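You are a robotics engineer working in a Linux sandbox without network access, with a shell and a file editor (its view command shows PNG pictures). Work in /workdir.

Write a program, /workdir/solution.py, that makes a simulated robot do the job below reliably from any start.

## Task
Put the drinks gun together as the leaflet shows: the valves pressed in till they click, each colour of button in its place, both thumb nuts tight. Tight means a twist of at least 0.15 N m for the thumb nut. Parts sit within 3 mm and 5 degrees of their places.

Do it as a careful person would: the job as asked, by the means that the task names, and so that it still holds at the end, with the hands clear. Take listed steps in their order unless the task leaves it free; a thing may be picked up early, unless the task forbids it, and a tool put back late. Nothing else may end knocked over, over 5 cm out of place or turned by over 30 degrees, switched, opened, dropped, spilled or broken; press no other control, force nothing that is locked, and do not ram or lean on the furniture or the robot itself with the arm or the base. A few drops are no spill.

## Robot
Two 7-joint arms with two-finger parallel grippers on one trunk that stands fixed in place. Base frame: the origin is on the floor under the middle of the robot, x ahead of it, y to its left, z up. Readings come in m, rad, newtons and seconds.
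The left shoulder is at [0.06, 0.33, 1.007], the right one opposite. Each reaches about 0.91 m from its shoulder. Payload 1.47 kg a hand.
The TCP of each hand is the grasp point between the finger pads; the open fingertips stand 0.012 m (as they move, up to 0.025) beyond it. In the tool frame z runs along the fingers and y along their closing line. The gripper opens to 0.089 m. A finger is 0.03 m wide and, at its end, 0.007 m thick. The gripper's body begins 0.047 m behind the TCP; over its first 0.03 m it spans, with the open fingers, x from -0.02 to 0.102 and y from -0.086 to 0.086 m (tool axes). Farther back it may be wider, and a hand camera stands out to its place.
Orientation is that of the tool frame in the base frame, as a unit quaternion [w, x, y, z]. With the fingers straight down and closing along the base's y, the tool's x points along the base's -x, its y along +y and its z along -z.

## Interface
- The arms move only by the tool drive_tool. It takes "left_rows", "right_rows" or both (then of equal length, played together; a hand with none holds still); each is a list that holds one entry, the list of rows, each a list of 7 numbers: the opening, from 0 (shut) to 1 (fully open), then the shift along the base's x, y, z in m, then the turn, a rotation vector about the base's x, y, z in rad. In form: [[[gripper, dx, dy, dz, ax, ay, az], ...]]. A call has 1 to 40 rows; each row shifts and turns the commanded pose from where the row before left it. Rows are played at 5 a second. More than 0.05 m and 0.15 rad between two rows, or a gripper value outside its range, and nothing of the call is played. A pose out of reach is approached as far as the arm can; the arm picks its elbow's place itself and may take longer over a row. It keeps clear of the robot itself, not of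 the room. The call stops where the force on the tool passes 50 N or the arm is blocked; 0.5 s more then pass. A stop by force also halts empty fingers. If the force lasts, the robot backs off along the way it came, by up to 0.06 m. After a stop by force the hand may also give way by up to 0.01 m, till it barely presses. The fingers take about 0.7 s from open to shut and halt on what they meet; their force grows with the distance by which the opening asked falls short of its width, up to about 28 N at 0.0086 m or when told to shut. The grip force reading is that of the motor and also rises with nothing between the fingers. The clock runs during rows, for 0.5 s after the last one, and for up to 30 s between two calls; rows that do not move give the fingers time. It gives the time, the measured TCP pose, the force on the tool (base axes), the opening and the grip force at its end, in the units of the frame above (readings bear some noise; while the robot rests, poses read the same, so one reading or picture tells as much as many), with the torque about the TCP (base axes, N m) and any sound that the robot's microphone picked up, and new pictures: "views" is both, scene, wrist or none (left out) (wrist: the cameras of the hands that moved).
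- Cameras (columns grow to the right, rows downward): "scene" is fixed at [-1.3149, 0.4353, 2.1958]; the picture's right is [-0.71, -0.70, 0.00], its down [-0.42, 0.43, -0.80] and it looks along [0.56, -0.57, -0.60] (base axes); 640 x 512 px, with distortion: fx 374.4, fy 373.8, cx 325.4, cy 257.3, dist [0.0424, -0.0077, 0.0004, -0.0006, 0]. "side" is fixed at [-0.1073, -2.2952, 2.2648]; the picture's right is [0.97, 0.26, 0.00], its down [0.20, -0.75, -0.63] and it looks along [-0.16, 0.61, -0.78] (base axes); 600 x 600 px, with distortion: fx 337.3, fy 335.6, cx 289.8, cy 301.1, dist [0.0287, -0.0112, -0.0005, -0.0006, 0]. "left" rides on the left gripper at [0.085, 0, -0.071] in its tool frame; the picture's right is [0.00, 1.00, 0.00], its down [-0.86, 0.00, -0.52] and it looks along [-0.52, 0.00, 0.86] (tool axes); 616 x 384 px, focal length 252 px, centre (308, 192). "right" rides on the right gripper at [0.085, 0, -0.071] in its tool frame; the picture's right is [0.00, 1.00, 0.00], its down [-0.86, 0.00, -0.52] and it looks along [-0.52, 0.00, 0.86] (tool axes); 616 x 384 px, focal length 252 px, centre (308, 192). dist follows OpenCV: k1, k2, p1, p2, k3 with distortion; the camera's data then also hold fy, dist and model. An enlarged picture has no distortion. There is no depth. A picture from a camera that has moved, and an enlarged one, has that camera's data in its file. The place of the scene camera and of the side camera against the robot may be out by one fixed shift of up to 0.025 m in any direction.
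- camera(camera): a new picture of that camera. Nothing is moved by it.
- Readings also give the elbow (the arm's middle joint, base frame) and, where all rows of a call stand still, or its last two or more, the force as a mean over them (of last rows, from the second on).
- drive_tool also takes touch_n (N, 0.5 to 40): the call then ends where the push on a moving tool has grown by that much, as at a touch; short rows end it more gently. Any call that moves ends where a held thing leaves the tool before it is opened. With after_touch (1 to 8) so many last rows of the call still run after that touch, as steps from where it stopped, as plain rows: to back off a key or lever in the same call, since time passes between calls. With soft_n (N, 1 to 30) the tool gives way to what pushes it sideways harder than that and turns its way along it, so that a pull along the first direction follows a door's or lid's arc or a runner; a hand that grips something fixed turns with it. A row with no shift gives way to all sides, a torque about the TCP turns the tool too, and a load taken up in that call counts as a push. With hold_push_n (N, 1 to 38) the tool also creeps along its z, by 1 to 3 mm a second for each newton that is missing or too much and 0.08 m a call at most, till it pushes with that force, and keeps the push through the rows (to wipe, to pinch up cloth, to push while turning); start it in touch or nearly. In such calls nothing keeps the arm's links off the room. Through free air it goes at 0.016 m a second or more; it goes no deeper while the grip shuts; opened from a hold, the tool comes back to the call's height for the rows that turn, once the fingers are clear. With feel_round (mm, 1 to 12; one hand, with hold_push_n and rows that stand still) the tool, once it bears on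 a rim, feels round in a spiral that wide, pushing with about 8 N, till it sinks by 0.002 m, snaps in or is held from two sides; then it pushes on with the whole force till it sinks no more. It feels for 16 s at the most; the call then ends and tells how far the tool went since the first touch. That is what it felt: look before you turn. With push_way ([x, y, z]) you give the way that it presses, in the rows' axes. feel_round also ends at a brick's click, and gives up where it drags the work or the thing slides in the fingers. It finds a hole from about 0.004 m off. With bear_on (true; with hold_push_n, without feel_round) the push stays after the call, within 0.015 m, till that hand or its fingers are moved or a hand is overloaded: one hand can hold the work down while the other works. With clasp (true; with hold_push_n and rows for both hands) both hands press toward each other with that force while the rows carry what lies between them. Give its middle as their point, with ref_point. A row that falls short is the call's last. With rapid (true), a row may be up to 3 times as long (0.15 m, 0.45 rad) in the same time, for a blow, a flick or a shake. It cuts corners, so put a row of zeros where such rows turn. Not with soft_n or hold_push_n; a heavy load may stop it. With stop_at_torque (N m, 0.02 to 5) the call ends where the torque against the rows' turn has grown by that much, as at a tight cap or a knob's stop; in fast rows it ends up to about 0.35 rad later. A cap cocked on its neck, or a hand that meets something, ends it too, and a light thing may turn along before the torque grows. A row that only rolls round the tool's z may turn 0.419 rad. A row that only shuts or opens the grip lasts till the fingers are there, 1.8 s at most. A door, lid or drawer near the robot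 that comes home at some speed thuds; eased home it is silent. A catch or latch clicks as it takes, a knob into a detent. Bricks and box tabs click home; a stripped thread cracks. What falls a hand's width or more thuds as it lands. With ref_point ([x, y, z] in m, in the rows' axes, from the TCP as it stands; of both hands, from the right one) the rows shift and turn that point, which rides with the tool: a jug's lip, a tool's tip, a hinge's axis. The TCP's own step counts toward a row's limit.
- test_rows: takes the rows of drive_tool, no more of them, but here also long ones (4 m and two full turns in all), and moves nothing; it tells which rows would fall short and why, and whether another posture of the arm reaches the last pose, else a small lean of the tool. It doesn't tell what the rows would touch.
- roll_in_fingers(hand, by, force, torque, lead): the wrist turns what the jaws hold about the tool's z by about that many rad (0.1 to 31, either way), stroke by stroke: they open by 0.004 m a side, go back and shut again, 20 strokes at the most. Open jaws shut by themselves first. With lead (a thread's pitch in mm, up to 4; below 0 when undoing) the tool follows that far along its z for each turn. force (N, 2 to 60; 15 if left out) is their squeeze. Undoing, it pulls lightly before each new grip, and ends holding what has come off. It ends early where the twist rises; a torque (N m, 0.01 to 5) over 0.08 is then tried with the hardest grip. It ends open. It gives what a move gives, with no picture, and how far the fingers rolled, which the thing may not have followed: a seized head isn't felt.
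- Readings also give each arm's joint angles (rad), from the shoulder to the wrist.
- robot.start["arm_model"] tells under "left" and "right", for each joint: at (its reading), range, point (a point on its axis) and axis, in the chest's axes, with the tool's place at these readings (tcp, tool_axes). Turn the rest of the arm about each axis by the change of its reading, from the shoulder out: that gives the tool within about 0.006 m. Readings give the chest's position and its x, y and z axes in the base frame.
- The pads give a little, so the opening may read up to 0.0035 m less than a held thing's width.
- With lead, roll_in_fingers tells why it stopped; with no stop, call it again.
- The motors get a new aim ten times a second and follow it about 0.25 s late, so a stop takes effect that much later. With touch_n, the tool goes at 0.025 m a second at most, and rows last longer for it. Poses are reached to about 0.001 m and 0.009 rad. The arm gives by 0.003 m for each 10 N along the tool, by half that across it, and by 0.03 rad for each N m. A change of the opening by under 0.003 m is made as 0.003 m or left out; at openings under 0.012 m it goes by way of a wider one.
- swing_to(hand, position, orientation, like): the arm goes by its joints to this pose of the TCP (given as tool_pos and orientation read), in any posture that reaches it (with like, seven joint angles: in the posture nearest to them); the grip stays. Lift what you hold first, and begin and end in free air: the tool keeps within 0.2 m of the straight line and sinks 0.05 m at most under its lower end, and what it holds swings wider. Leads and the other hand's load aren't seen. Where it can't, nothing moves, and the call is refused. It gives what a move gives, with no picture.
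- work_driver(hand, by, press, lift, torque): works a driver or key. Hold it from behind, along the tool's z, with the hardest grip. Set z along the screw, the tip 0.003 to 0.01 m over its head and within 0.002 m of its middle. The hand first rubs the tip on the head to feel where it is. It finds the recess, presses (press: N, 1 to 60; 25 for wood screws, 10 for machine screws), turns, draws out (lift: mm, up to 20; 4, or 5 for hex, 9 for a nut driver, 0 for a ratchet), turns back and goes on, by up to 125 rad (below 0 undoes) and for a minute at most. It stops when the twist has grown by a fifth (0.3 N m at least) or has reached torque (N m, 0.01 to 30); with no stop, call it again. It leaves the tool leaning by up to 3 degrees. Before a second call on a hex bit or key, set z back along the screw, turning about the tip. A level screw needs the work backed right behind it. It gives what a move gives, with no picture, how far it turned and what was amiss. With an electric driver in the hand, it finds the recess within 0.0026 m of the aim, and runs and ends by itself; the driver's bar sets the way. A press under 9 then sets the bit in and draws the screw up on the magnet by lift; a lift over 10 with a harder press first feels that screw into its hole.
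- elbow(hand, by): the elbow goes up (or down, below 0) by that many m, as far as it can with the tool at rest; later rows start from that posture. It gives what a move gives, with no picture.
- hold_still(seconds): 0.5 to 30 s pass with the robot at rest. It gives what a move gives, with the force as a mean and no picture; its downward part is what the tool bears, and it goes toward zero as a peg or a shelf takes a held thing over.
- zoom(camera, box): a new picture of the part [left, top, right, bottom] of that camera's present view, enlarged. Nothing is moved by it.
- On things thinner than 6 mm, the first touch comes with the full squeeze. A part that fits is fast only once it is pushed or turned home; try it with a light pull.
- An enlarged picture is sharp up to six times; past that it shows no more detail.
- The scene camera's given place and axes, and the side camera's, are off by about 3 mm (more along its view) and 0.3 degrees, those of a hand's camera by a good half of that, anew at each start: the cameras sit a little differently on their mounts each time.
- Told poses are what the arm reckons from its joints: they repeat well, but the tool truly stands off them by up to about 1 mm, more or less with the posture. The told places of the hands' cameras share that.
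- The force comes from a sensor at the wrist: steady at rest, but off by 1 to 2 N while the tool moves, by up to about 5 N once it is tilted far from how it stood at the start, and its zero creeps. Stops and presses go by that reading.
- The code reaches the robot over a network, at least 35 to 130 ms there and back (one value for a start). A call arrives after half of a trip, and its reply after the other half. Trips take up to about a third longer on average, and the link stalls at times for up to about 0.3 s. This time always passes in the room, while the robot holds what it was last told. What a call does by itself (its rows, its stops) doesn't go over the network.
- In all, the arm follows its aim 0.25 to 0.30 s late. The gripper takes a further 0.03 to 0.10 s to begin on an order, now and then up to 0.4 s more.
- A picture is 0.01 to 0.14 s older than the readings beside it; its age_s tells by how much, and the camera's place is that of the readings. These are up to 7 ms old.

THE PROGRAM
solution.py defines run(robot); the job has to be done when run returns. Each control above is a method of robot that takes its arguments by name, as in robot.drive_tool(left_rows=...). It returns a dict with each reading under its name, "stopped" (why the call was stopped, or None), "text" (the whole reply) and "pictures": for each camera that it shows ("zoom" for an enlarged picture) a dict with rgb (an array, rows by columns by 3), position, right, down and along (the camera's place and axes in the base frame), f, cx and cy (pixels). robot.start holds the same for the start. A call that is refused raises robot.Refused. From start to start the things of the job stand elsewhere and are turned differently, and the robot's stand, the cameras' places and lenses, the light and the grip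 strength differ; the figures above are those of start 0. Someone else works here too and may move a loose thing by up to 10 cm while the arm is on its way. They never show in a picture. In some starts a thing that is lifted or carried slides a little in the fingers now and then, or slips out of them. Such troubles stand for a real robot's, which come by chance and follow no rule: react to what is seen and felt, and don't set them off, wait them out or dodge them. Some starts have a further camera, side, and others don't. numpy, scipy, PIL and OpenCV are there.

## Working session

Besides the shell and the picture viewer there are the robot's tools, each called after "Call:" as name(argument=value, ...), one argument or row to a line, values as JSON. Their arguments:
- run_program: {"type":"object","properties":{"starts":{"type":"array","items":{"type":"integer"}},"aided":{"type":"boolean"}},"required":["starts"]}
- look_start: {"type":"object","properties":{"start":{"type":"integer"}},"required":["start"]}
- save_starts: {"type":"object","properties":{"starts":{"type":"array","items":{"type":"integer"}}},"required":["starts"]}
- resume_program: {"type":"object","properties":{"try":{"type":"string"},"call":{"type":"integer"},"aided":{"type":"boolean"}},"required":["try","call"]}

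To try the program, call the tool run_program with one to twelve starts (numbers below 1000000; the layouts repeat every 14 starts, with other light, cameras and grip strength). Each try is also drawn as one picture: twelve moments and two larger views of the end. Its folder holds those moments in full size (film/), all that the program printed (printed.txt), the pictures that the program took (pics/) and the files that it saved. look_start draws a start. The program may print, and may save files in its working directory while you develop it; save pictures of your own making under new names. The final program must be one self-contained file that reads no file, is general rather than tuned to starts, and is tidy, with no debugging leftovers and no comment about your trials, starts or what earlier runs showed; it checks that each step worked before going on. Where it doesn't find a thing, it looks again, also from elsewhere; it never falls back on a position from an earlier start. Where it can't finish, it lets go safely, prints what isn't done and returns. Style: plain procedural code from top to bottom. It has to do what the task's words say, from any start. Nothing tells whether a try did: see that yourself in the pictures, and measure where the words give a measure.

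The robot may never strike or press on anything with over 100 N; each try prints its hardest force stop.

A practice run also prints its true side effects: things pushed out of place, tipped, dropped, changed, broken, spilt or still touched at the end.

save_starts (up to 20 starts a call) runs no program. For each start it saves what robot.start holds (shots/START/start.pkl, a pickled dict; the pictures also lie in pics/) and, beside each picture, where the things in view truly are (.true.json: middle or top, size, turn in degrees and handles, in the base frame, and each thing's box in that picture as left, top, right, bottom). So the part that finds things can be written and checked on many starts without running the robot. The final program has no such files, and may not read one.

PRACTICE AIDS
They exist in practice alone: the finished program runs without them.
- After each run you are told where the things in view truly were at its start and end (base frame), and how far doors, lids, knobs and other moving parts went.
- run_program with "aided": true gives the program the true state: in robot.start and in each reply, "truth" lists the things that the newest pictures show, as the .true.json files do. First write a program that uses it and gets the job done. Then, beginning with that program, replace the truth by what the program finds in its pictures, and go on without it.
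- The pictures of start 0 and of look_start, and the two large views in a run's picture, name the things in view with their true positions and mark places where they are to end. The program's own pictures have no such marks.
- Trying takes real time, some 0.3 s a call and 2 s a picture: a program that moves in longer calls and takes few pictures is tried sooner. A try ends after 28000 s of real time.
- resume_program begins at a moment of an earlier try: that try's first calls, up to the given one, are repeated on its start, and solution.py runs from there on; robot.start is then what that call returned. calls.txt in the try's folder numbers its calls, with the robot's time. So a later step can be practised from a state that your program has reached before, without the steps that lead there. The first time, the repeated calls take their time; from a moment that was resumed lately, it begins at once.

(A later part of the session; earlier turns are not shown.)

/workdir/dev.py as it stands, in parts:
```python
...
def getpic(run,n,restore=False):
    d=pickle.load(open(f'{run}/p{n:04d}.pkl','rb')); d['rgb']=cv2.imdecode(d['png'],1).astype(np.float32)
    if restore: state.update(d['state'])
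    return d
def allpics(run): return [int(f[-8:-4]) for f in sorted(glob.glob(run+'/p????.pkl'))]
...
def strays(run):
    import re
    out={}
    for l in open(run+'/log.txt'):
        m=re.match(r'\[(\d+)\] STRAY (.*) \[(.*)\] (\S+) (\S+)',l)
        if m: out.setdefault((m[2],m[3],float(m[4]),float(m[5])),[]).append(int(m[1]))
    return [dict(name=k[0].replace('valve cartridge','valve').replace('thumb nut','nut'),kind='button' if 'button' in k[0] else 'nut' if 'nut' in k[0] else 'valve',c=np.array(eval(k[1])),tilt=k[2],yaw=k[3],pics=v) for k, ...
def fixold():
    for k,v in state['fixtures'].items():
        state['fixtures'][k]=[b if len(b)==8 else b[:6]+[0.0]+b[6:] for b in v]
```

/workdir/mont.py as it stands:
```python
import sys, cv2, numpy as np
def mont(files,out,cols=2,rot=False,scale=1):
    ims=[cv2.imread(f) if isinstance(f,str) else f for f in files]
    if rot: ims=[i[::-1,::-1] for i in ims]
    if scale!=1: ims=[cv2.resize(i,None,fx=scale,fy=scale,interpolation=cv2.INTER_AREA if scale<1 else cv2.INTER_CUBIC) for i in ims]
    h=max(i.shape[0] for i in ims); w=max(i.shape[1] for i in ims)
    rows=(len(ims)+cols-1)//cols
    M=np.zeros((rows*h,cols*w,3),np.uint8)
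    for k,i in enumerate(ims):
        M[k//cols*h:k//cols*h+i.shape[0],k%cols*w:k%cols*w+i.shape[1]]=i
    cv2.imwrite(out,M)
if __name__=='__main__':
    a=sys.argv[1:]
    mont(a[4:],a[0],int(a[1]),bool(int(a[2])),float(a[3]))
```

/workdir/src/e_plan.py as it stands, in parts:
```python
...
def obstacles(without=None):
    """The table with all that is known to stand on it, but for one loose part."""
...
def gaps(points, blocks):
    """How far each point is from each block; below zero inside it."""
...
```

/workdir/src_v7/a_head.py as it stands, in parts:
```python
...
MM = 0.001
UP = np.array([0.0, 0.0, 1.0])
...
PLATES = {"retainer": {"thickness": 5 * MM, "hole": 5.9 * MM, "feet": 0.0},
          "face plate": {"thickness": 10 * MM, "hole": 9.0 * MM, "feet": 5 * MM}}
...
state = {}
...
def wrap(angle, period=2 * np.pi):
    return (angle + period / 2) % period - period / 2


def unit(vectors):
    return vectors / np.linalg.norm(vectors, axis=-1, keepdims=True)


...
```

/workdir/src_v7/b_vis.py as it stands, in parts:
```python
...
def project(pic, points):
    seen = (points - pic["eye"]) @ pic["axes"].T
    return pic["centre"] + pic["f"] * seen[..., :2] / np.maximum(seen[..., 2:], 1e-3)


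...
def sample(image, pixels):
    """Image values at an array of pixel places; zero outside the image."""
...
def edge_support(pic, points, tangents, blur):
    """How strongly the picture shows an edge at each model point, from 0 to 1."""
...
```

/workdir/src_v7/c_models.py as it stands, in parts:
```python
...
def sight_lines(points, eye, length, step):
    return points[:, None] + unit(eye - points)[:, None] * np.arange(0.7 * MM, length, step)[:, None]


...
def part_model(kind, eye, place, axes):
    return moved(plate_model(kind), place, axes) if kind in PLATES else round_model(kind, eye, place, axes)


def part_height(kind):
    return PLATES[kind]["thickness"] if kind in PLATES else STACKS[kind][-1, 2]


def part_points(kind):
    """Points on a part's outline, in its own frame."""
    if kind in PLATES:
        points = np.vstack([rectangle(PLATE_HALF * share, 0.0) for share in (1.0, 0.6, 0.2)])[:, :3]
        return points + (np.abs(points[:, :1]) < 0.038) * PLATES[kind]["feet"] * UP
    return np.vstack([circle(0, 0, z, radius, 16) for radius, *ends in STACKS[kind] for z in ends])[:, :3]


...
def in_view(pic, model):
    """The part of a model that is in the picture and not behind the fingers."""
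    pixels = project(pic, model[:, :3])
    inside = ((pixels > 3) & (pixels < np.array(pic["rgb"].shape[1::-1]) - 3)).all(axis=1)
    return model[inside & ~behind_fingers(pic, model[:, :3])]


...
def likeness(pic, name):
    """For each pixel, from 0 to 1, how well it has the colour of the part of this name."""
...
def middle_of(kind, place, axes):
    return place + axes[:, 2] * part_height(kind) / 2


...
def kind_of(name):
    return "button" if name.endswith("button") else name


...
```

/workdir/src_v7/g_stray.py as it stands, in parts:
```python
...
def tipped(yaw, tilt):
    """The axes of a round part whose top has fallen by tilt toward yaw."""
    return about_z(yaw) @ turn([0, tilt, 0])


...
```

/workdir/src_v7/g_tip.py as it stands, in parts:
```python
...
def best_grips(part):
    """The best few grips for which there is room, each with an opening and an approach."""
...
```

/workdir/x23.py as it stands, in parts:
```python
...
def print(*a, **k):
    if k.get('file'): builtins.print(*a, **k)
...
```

```bash
cd /workdir && cat > t37.py <<'EOF'
from dev import *
import re,sys
def log(*a): pass
def unhidden(pic, points, blocks):
    return gaps(sight_lines(points, pic["eye"], 0.12, 2 * MM)[:, 2:], blocks).min(axis=(1, 2)) > -0.5*MM
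rows=[]
for run in sorted(glob.glob('runs/04*')+glob.glob('runs/05*')):
    try: L=open(run+'/log.txt').read().split('\n')
    except: continue
    ps=allpics(run)
    for l in L:
        m=re.match(r'\[(\d+)\] locate ([a-z ]+) \[(.*?)\] \[(.*?)\] \[(.*?)\] (\S+) gap (\S+) (\S+)',l)
        if not m or m[2] in PLATES or float(m[6])<0.2 or m[8]=='True': continue
        n=int(m[1]); name=m[2]; kind=kind_of(name)
        if n not in ps: continue
        try:
            p2=getpic(run,n,True); p1=getpic(run,ps[ps.index(n)-1]); fixold()
        except Exception as e: continue
        mid=np.array(m[4].split(),float)*MM; ax=unit(np.array(m[5].split(),float))
        axes=tipped(np.arctan2(ax[1],ax[0]),np.arccos(ax[2])); place=mid-middle_of(kind,0,axes)
        blocks=obstacles()[1:]; sup=[];vis=[];col=[];cv=[]
        inner = mid + 0.6 * (part_points(kind) - UP * part_height(kind) / 2) @ axes.T
        for p in (p1,p2):
            mod=in_view(p,part_model(kind,p['eye'],place,axes))
            if len(mod)<5: continue
            sup.append(edge_support(p,mod[:,:3],mod[:,3:],1.0)); vis.append(unhidden(p,mod[:,:3],blocks))
            col.append(sample(likeness(p,name),project(p,inner))); cv.append(unhidden(p,inner,blocks))
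        if not sup: continue
        sup,vis,col,cv=map(np.hstack,(sup,vis,col,cv))
        old=sup.mean()*min(1,.5+.7*col.mean())
        new=sup[vis].sum()/max(vis.sum(),.7*len(vis))*min(1,.5+.7*col[cv].sum()/max(cv.sum(),.7*len(cv)))
        print(run[5:],n,name,np.round(mid/MM),m[6],'gap',m[7],f'vis {vis.mean():.2f} edge {sup.mean():.2f} col {col.mean():.2f} old {old:.2f} new {new:.2f}',flush=True)
EOF
timeout 570 python3 t37.py > /tmp/loc.txt; wc -l /tmp/loc.txt; awk '$NF>0.29 && $(NF-2)<0.45 || ($(NF-2)>0.33 && $NF<0.42)' /tmp/loc.txt | cut -c1-150 | head -90
```

```text
235 /tmp/loc.txt
047_start13 176 valve [529. 657. 734.] 0.322 gap -10.939 vis 0.95 edge 0.31 col 1.00 old 0.31 new 0.30
047_start13 208 valve [528. 656. 736.] 0.435 gap -1.154 vis 0.81 edge 0.43 col 0.99 old 0.43 new 0.52
047_start2 416 blue button [ 777. -141.  738.] 0.434 gap -3.029 vis 0.70 edge 0.43 col 0.79 old 0.43 new 0.55
047_start2 456 blue button [ 778. -142.  737.] 0.43 gap -2.517 vis 0.74 edge 0.43 col 0.76 old 0.43 new 0.53
047_start2 496 blue button [ 776. -144.  738.] 0.374 gap -3.023 vis 0.70 edge 0.39 col 0.62 old 0.36 new 0.51
047_start2 502 blue button [567. 129. 735.] 0.431 gap -16.392 vis 0.49 edge 0.43 col 1.00 old 0.43 new 0.31
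047_start2 508 blue button [548. 167. 735.] 0.425 gap -16.946 vis 0.49 edge 0.42 col 1.00 old 0.42 new 0.30
047_start2 567 blue button [ 776. -144.  737.] 0.421 gap -2.657 vis 0.79 edge 0.41 col 0.86 old 0.41 new 0.50
047_start2 607 blue button [ 778. -147.  739.] 0.377 gap -3.125 vis 0.89 edge 0.37 col 0.93 old 0.37 new 0.41
047_start2 613 blue button [567. 130. 735.] 0.454 gap -16.446 vis 0.48 edge 0.44 col 1.00 old 0.44 new 0.31
047_start2 619 blue button [548. 166. 736.] 0.419 gap -15.575 vis 0.49 edge 0.40 col 1.00 old 0.40 new 0.30
047_start2 649 blue button [562. 227. 757.] 0.32 gap -3.371 vis 0.97 edge 0.32 col 0.63 old 0.30 new 0.32
047_start2 678 blue button [ 778. -147.  738.] 0.393 gap -3.305 vis 0.88 edge 0.38 col 0.93 old 0.38 new 0.42
047_start2 696 blue button [ 779. -147.  737.] 0.337 gap -2.403 vis 0.59 edge 0.37 col 0.57 old 0.33 new 0.43
047_start2 747 blue button [567. 129. 735.] 0.445 gap -16.433 vis 0.49 edge 0.43 col 1.00 old 0.43 new 0.30
047_start2 753 blue button [549. 167. 734.] 0.429 gap -17.641 vis 0.48 edge 0.42 col 1.00 old 0.42 new 0.30
047_start2 771 blue button [612. 160. 739.] 0.267 gap -12.25 vis 0.70 edge 0.26 col 0.85 old 0.26 new 0.33
047_start2 836 blue button [512. 209. 740.] 0.326 gap -7.717 vis 0.89 edge 0.32 col 1.00 old 0.32 new 0.31
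047_start2 842 blue button [570. 239. 739.] 0.288 gap -10.921 vis 0.66 edge 0.29 col 0.69 old 0.28 new 0.30
050_start94 224 valve [757.  83. 737.] 0.35 gap -0.072 vis 0.66 edge 0.37 col 0.63 old 0.34 new 0.48
050_start94 242 valve [756.  83. 741.] 0.349 gap -1.524 vis 0.76 edge 0.36 col 0.67 old 0.35 new 0.44
050_start94 317 valve [ 867. -104.  755.] 0.317 gap 17.883 vis 1.00 edge 0.31 col 0.79 old 0.31 new 0.31
050_start94 371 valve [757.  83. 735.] 0.341 gap -1.362 vis 0.65 edge 0.36 col 0.62 old 0.34 new 0.46
050_start94 477 valve [757.  83. 736.] 0.341 gap -0.733 vis 0.67 edge 0.35 col 0.66 old 0.34 new 0.47
050_start94 517 valve [757.  83. 736.] 0.355 gap -1.362 vis 0.64 edge 0.37 col 0.66 old 0.35 new 0.46
050_start94 591 valve [757.  83. 736.] 0.352 gap -0.514 vis 0.62 edge 0.36 col 0.65 old 0.35 new 0.45
050_start94 663 valve [757.  83. 736.] 0.352 gap -0.391 vis 0.66 edge 0.37 col 0.65 old 0.35 new 0.48
050_start94 687 valve [757.  83. 736.] 0.344 gap -0.619 vis 0.64 edge 0.36 col 0.65 old 0.34 new 0.46
050_start94 733 valve [757.  83. 736.] 0.342 gap -0.717 vis 0.65 edge 0.37 col 0.62 old 0.34 new 0.48
050_start94 805 valve [757.  83. 736.] 0.356 gap -1.111 vis 0.66 edge 0.37 col 0.66 old 0.35 new 0.47
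050_start94 829 valve [755.  83. 741.] 0.319 gap -1.705 vis 0.75 edge 0.34 col 0.62 old 0.32 new 0.43
050_start94 881 valve [758.  81. 734.] 0.343 gap -2.734 vis 0.73 edge 0.36 col 0.66 old 0.34 new 0.46
050_start94 951 valve [757.  83. 736.] 0.366 gap -0.541 vis 0.65 edge 0.38 col 0.65 old 0.36 new 0.50
050_start94 983 valve [755.  83. 740.] 0.368 gap -1.536 vis 0.72 edge 0.37 col 0.70 old 0.36 new 0.46
050_start94 1047 valve [756.  82. 736.] 0.352 gap -1.043 vis 0.63 edge 0.35 col 0.69 old 0.35 new 0.44
050_start94 1093 valve [757.  83. 736.] 0.345 gap -0.773 vis 0.66 edge 0.36 col 0.64 old 0.34 new 0.46
050_start94 1201 valve [757.  82. 737.] 0.432 gap 0.254 vis 0.77 edge 0.43 col 0.86 old 0.43 new 0.51
```

```bash
cd /workdir && cat > t38.py <<'EOF'
from dev import *
import sys, time
def log(*a): pass
def load(run,name):
    n,d=pickle.load(open(f'/workdir/runs/{run}/cp_{name}.pkl','rb')); state.update(d)
load('050_start94','b5')
state['loose']=[p for p in state['loose'] if p['kind']!='valve']
axes=tipped(0.0,np.pi/2)
y=float(sys.argv[1])
for x in (757,767,775,785):
    mid=np.array([x,y,736.6])*MM
    part=dict(kind='valve',name='valve',pose=(mid-middle_of('valve',0,axes),axes),support=.4,sure=True)
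    t=time.time(); g=best_grips(part)
    print(x,y,[(round(k['cost'],1),k['hand'],round(wrap(k['yaw']),2),round(np.arctan2(k['target'][1][2,0],-k['target'][1][2,2]),2),round(k['width']/MM)) for k in g[:2]], round(time.time()-t,1),flush=True)
EOF
export OMP_NUM_THREADS=1; (python3 t38.py 83 & python3 t38.py 73; wait; python3 t38.py 65 & python3 t38.py 78; wait) | sed 's/np.float64//g' | sort
```

```text
757 65.0 [((38.6), 'left', (-1.47), (0.75), 31), ((40.5), 'left', (-1.47), (0.75), 31)] 7.1
757 73.0 [((32.9), 'left', (-1.47), (0.5), 31), ((36.8), 'left', (-1.47), (0.5), 31)] 4.9
757 78.0 [] 5.6
757 83.0 [] 4.6
767 65.0 [((38.7), 'left', (-1.47), (0.75), 31), ((44.0), 'left', (-1.47), (0.75), 31)] 4.6
767 73.0 [((33.4), 'left', (-1.47), (0.5), 31), ((37.3), 'left', (-1.47), (0.5), 31)] 4.2
767 78.0 [] 4.7
767 83.0 [] 4.3
775 65.0 [] 3.6
775 73.0 [] 3.8
775 78.0 [] 3.8
775 83.0 [] 3.6
785 65.0 [] 2.5
785 73.0 [] 2.9
785 78.0 [] 2.7
785 83.0 [] 3.5
```

```bash
cd /workdir && ./L runs/050_start94 | awk -F'[][]' '$2>=1195 && $2<=1252' | grep -v -E "test \[|still [^v]" | cut -c1-200
```

```text
[1195] locate valve [961.26 78.1 735.68] [944.91 90.01 745.37] [0.87 0.4 0.29] 0.16 gap 4.485 False
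[1197] drive r 9 t 1983.0 [670.6 22.1 821. ] F [-0.24, -0.16, -0.71] M [-0.05, -0.02, -0.01] w 88.8 0.1 
[1200] drive r 8 t 1985.5 [670.9 141.6 821.1] F [-0.05, 0.47, -0.53] M [-0.03, -0.04, 0.01] w 88.8 0.1 
[1201] locate valve [747.13 81.64 735.68] [756.56 82.49 737.18] [ 1. 0.01 -0.08] 0.432 gap 0.254 False
[1202] SWEEP valve left 35.894 [ 0. -12. 0.] 0.003 yaw -1.571 0.565 2 2
[1203] drive r 4 t 1998.9 [671.5 141.2 956.9] F [-0.1, -0.2, -0.4] M [0.01, -0.04, 0.03] w 88.8 0.0 
[1204] swing r 0 t 2002.5 [ 359.9 -379.3 1036.9] F [-0.3, 0.0, -0.1] M [-0.01, -0.06, 0.01] w 88.8 0.1 
[1206] drive l 16 t 2006.6 [749.2 83.8 812.9] F [0.18, 0.04, 1.82] M [0.13, -0.04, 0.03] w 0.0 20.3 
[1208] drive l 16 t 2010.5 [693.4 14.8 888.5] F [-1.15, 0.05, 0.87] M [0.02, -0.05, 0.02] w 88.8 0.1 
[1210] drive l 4 t 2011.9 [642. 15.2 889.9] F [-1.85, 0.16, 1.2] M [0.0, -0.05, 0.01] w 0.0 22.6 
[1211] drive l 3 t 2013.1 [641.8 15. 838.3] F [-1.6, 0.0, 1.3] M [0.0, -0.06, 0.01] w 0.0 22.7 
[1212] drive l 13 {'touch_n': 3.0} t 2015.2 [642.3 15.5 830.1] F [-1.6, -0.1, 1.4] M [-0.01, -0.06, 0.0] w 0.0 23.1 stopped in row 8 (left hand): touch
[1212] gun height left 803.126 0.2 0.0
[1213] drive l 3 t 2016.3 [641.4 14.7 880.5] F [-1.7, -0.2, 1.1] M [0.03, -0.1, 0.02] w 0.0 23.1 
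[1215] drive l 4 t 2017.8 [693.9 14.6 889.1] F [-0.84, -0.33, 0.94] M [0.0, -0.12, 0.01] w 88.8 0.2 
[1216] gun [-0.46 0.16 0. ] 0.0 0.702 [754.55 14.78 803.13]
[1218] drive l 16 t 2021.9 [749.9 83.6 814.2] F [-0.06, 0.11, 1.6] M [0.09, 0.0, 0.0] w 0.0 22.7 
[1219] drive l 8 {'touch_n': 4} t 2024.0 [749.9 83.7 776.1] F [-0.2, 0.4, 1.6] M [0.09, -0.02, 0.01] w 0.0 21.8 
[1220] drive l 5 {'touch_n': 2.0} t 2025.8 [750.1 83.8 771.6] F [-0.3, 0.5, 2.6] M [0.11, 0.0, 0.01] w 0.0 21.9 stopped in row 5 (left hand): touch
[1221] drive l 4 t 2027.2 [749.6 84. 771.4] F [-0.05, 0.41, 6.41] M [0.09, -0.01, 0.01] w 0.0 21.9 
[1222] drive l 3 {'touch_n': 7} t 2028.3 [748.6 72.7 766.4] F [0.1, 0.4, 1.9] M [0.11, 0.01, 0.01] w 0.0 22.6 
[1223] drive l 8 t 2030.5 [749.1 72.5 816. ] F [-0.1, 0.5, 1.4] M [0.08, -0.01, 0.01] w 0.0 21.6 
[1225] drive l 16 t 2034.4 [680.1 71.6 862.5] F [-1.17, 0.0, 0.87] M [0.02, -0.12, 0.01] w 88.8 0.1 
[1228] drive l 6 t 2036.4 [680.7 201.5 823.6] F [-1.21, 0.26, 0.86] M [0.0, -0.05, 0.0] w 88.8 0.0 
[1229] locate valve [756.07 71.41 736.64] [755.91 78.46 736.11] [ 1. -0.02 -0.04] 0.453 gap -0.526 False
[1229] SWEEP valve left 33.727 [ 6. -10.39 0. ] 0.003 yaw -1.047 0.783 2 2
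[1231] drive l 12 t 2048.4 [743.7 86.6 810.9] F [-0.91, -0.01, 2.72] M [0.23, 0.06, 0.08] w 0.0 21.9 
[1233] drive l 12 t 2051.5 [694.2 14.4 888.4] F [-1.11, -0.13, 0.73] M [-0.01, -0.04, 0.0] w 88.8 0.1 
[1234] gun [-0.52 0.11 0. ] 0.002 0.708 [754.03 14.89 803.13]
[1236] drive l 12 t 2054.8 [744. 86.4 811.4] F [-0.88, 0.21, 2.46] M [0.24, 0.07, 0.07] w 0.0 18.8 
[1237] drive l 8 {'touch_n': 4} t 2056.9 [743.6 85.7 774.1] F [-1.0, 0.4, 2.7] M [0.24, 0.07, 0.08] w 0.0 19.3 
[1238] drive l 5 {'touch_n': 2.0} t 2058.8 [743.8 86. 769.8] F [-1.0, 0.1, 3.2] M [0.26, 0.06, 0.1] w 0.0 19.3 stopped in row 5 (left hand): touch
[1239] drive l 4 t 2060.2 [743.7 86.1 769.7] F [-2.27, 1.08, 8.1] M [0.23, 0.07, 0.08] w 0.0 22.3 
[1240] drive l 3 {'touch_n': 7} t 2061.3 [749.5 75.3 768.4] F [-1.0, 0.2, 5.9] M [0.2, 0.02, 0.09] w 0.0 18.9 
[1241] drive l 8 t 2063.5 [750.2 74.6 814.1] F [-1.0, 0.3, 2.4] M [0.22, 0.05, 0.09] w 0.0 18.7 
[1243] drive l 12 t 2066.6 [685.8 66.3 862.8] F [-1.29, 0.13, 0.73] M [-0.02, -0.08, -0.01] w 88.8 0.0 
[1246] drive l 6 t 2068.6 [685.4 196.8 821.8] F [-1.15, 0.28, 0.64] M [0.01, -0.09, 0.02] w 88.8 0.0 
[1247] locate valve [761.84 66.73 736.64] [755.94 73.27 735.84] [ 1. 0.06 -0.01] 0.536 gap -0.79 False
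[1247] TROUBLE valve no hand has the room and the reach to take it and put it in
[1248] drive l 6 t 2078.2 [685.2 196.8 866.7] F [-1.2, -0.5, 0.6] M [0.04, -0.1, 0.04] w 88.8 0.1 
[1249] drive l 3 t 2079.4 [685. 196.4 956.7] F [-1.4, -0.2, 1.0] M [0.02, -0.09, 0.02] w 88.8 0.0 
[1250] swing l 0 t 2081.8 [ 359.5 379.4 1037.2] F [-0.9, -0.2, 0.8] M [0.03, -0.07, 0.02] w 88.8 0.0 
[1252] drive r 13 t 2085.0 [ 652.5 -109.8 924.1] F [0.29, 0.19, -0.61] M [-0.05, -0.18, 0.01] w 88.8 0.1 
```

```bash
cd /workdir && for r in runs/033* runs/034* runs/040* runs/041* runs/050*; do if ! tail -1 $r/printed.txt | grep -q "put together"; then echo $r; head -3 $r/printed.txt; fi; done; ls -d runs/033* runs/034* runs/040* runs/041* runs/050* | wc -l; cat runs/033*/printed.txt runs/034*/printed.txt runs/040*/printed.txt runs/041*/printed.txt runs/050*/printed.txt | sed -E 's/^[a-z]+ button/button/' | cut -c1-80 | sort | uniq -c | sort -rn; cat src/d_motion.py
```

```text
runs/034_start61
blue button: the part slipped out of the fingers
blue button: no hand has the room and the reach to take it and put it in
blue button: no hand has the room and the reach to take it and put it in
runs/041_start84
nut: the part slipped out of the fingers
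nut: it is nowhere to be seen
nut: it is nowhere to be seen
runs/050_start94
valve: the part slipped out of the fingers
valve: it is nowhere to be seen
valve: it is nowhere to be seen
60
     57 The drinks gun is put together.
      9 nut: it is nowhere to be seen
      9 button: it is no longer where it was seen
      8 button: no hand has the room and the reach to take it and put it in
      7 nut: the part slipped out of the fingers
      6 valve: the part slipped out of the fingers
      6 valve: it is nowhere to be seen
      6 button: the part slipped out of the fingers
      4 nut: it is no longer where it was seen
      4 button: the fingers did not shut on it
      3 valve: swing_to was refused: it found no way there; nothing moved
      2 valve: no hand has the room and the reach to take it and put it in
      2 nut: it would not go into its place
      2 button: the fingers met something on their way to it
      1 valve: it would not go into its place
      1 nut: the right hand did not get where it was sent (out of reach)
      1 nut: the fingers met something on their way to it
      1 nut: the fingers did not shut on it
      1 nut: swing_to was refused: it found no way there; nothing moved
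      1 face plate: the part slipped out of the fingers
      1 Stopped: the valve could not be fitted. Not done: valve, retainer, red button, y
      1 Stopped: the nut could not be fitted. Not done: nut.
      1 Stopped: the blue button could not be fitted. Not done: blue button, face plate,


# ---------------------------------------------------------------- moving and looking

def call(control, **arguments):
    try:
        reply = getattr(state["robot"], control)(**arguments)
    except state["robot"].Refused as refusal:
        raise Trouble(f"{control} was refused: {refusal}") from refusal
    if "left_tool_pos" in reply:
        state["reading"] = reply
    trace(control, arguments, reply)  #DEV
    return reply


def reading(hand, name):
    return np.array(state["reading"][f"{hand}_{name}"])


def pose(hand):
    axes = Rotation.from_quat(np.roll(reading(hand, "orientation"), -1)).as_matrix()
    return reading(hand, "tool_pos") - state["sag"][hand] * UP, axes


def row(hand, shift=(0, 0, 0), rotation=(0, 0, 0)):
    return [float(v) for v in (np.clip(state["jaws"][hand] / FULL_OPENING, 0, 1), *shift, *rotation)]


def rows_through(hand, poses, pace, turn_pace=0.12):
    rows = []
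    for (p0, a0), (p1, a1) in zip([state["aim"][hand]] + list(poses), poses):
        rotation = Rotation.from_matrix(a1 @ a0.T).as_rotvec()
        count = int(max(1, np.ceil(np.linalg.norm(p1 - p0) / pace), np.ceil(np.linalg.norm(rotation) / turn_pace)))
        rows += [row(hand, (p1 - p0) / count, rotation / count)] * count
    return rows


def play(hand, rows, **options):
    """Play rows and keep count of the commanded pose, which is finer than the motors' steps."""
    track = [state["aim"][hand]]
    reply = call("drive_tool", **{f"{hand}_rows": [rows]}, **options)
    for step in np.repeat(np.array(rows) / 10, 10, axis=0):
        track.append((track[-1][0] + step[1:4], turn(step[4:]) @ track[-1][1]))
    place, axes = pose(hand)
    if "on the row's line" in reply["text"]:
        track.append(min(track, key=lambda p: np.linalg.norm(p[0] - place) + 0.01 * np.linalg.norm(p[1] - axes)))
    elif reply["stopped"] or "out of reach" in reply["text"]:
        track.append((place, axes))
    state["aim"][hand] = track[-1]
    if state["held"] and "left the tool" in (reply["stopped"] or ""):
        raise Trouble("the part slipped out of the fingers")
    return reply


def go(hand, *poses, pace=0.04, settle=0, **options):
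    """Move through poses. Gives why the move was stopped, or None."""
    rows = rows_through(hand, poses, pace) + [row(hand)] * settle
    for first in range(0, len(rows), 40):
        stopped = play(hand, rows[first:first + 40], **options)["stopped"]
        if stopped:
            return stopped
    return None


def mend_aim(hand):
    """Draw the counted pose toward the measured one while the hand rests in free air, for each stop puts it off."""
    miss = np.linalg.norm(pose(hand)[0] - state["aim"][hand][0])
    state["aim"][hand] = between(state["aim"][hand], pose(hand), 1 - 0.6 / max(1, miss / MM))


def move(hand, *poses, **options):
    """Move through free air."""
    stopped = go(hand, *poses, **options)
    if "left the tool" in (stopped or ""):
        stopped = go(hand, poses[-1], **options)
    if stopped or np.linalg.norm(pose(hand)[0] - poses[-1][0]) > 8 * MM:
        raise Trouble(f"the {hand} hand did not get where it was sent ({stopped or 'out of reach'})")
    if options.get("settle"):
        mend_aim(hand)


def settle_at(hand, target):
    """Go to a pose in free air and correct what the motors' coarse steps leave over."""
    move(hand, target, pace=0.01, settle=1)
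    miss = (target[0] - pose(hand)[0]) * [1, 1, 0]
    if np.linalg.norm(miss) > 0.7 * MM:
        play(hand, [row(hand, 0.6 * miss), row(hand)])


def lift(hand, height, pace=0.01):
    move(hand, raised(state["aim"][hand], height), pace=pace)


def feel_down(hand, depth, touch=3.0, pace=1.5 * MM):
    """Sink straight down till the hand touches something. Gives whether it did."""
    state["rest_force"][hand] = reading(hand, "contact_force")
    return bool(go(hand, raised(state["aim"][hand], -depth), pace=pace, touch_n=touch))


def wiggle(hand):
    """Circle and twist a little, so that what the hand bears on can slip off an edge into its hole."""
    place, axes = state["aim"][hand]
    circuit = [(place + 1.3 * MM * heading(angle), about_z(0.012 * np.sin(1.5 * angle)) @ axes)
               for angle in np.arange(16) * np.pi / 4]
    go(hand, *circuit, (place, axes), settle=2)


def set_jaws(hand, opening):
    state["jaws"][hand] = opening
    play(hand, [row(hand)])
    return float(reading(hand, "opening"))


def give(hand):
    """How the tool's pose yields to a force and a torque on it, as a 6 x 6 matrix."""
    model = state["arm_model"][hand]
    axes, origin, joints = np.array(state["reading"]["chest axes"]).T, np.zeros(3), []
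    for point, axis, start, angle in zip(model["point"], model["axis"], model["at"], reading(hand, "joint angles")):
        point, axis = axes @ point + origin, axes @ unit(np.array(axis))
        joints.append((point, axis))
        step = turn(axis * (angle - start))
        axes, origin = step @ axes, step @ (origin - point) + point
    tcp = axes @ model["tcp"] + origin
    jacobian = np.array([[*np.cross(axis, tcp - point), *axis] for point, axis in joints]).T
    matrix = jacobian / JOINT_STIFFNESS @ jacobian.T
    tool = pose(hand)[1]
    matrix[:3, :3] += tool * TOOL_GIVE @ tool.T
    return matrix


def force(hand):
    return reading(hand, "contact_force") - state["rest_force"][hand]


def bear_down(hand, push):
    """Lean on what the hand touches with this force, straight down. Gives the reply."""
    step = give(hand)[:, :3] @ (force(hand) - push * UP)
    return play(hand, [row(hand, step[:3] / 2, step[3:] / 2)] * 2 + [row(hand)] * 2)


def look(hand, point=None, span=None):
    """A picture from a hand; with a point, enlarged so that it is about span high there."""
    if point is None:
        raw = call("camera", camera=hand)["pictures"][hand]
    else:
        place, axes = pose(hand)
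        seen = CAMERA_AXES @ ((point - place) @ axes - state["mount"][hand])
        centre, f = state["lens"][hand]
        half = centre * np.clip(f * span / (2 * centre[1] * max(seen[2], 0.02)), 1 / 6, 1)
        middle = np.clip(centre + f * seen[:2] / max(seen[2], 0.02), half, 2 * centre - half)
        box = [float(v) for v in (*(middle - half), *(middle + half))]
        raw = call("zoom", camera=hand, box=box)["pictures"]["zoom"]
    pic = prepared(raw, hand)
    pic.update(hand=hand, opening=float(reading(hand, "opening")))
    keep(pic)  #DEV
    return pic


def calibrate_camera(hand):
    """Find how the camera sits on its mount from the outline of the open fingers."""
    pic = look(hand, pose(hand)[0], 0.075)
    shift, _, support = fit_edges([(pic, moved(finger_model(), pic["tcp"], pic["tool"]))], pic["tcp"],
                                  [slide(axis, 6 * MM) for axis in pic["tool"].T], step=0.8 * MM)
    if support > 0.55:
        state["mount"][hand] = state["mount"][hand] - shift @ pic["tool"]
        state["calibrated"].add(hand)
    log("mount", hand, state["mount"][hand] / MM, support)  #DEV


def begin(robot):
    state.clear()
    state.update(robot=robot, reading=robot.start, arm_model=robot.start["arm_model"], calibrated=set(),
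                 rest_force={}, aim={}, jaws={}, told_mount={}, mount={}, lens={}, shoulder={},
                 working=None, held=None, gun=None, seen_from=None, built=[], loose=[], fixtures={},
                 zeroed={}, first_views={}, wanted=[], mishaps=[], wariness=1, sag=dict.fromkeys(HANDS, 0.0))
    for hand in HANDS:
        raw = robot.start["pictures"][hand]
        axes = np.array([raw["right"], raw["down"], raw["along"]]).T @ CAMERA_AXES
        state["told_mount"][hand] = state["mount"][hand] = (raw["position"] - pose(hand)[0]) @ axes
        state["lens"][hand] = np.array([raw["cx"], raw["cy"]]), raw["f"]
        state["jaws"][hand], state["aim"][hand] = FULL_OPENING, pose(hand)
        state["shoulder"][hand] = robot.start["chest position"] + (
            np.array(robot.start["arm_model"][hand]["point"][0]) @ robot.start["chest axes"])
```

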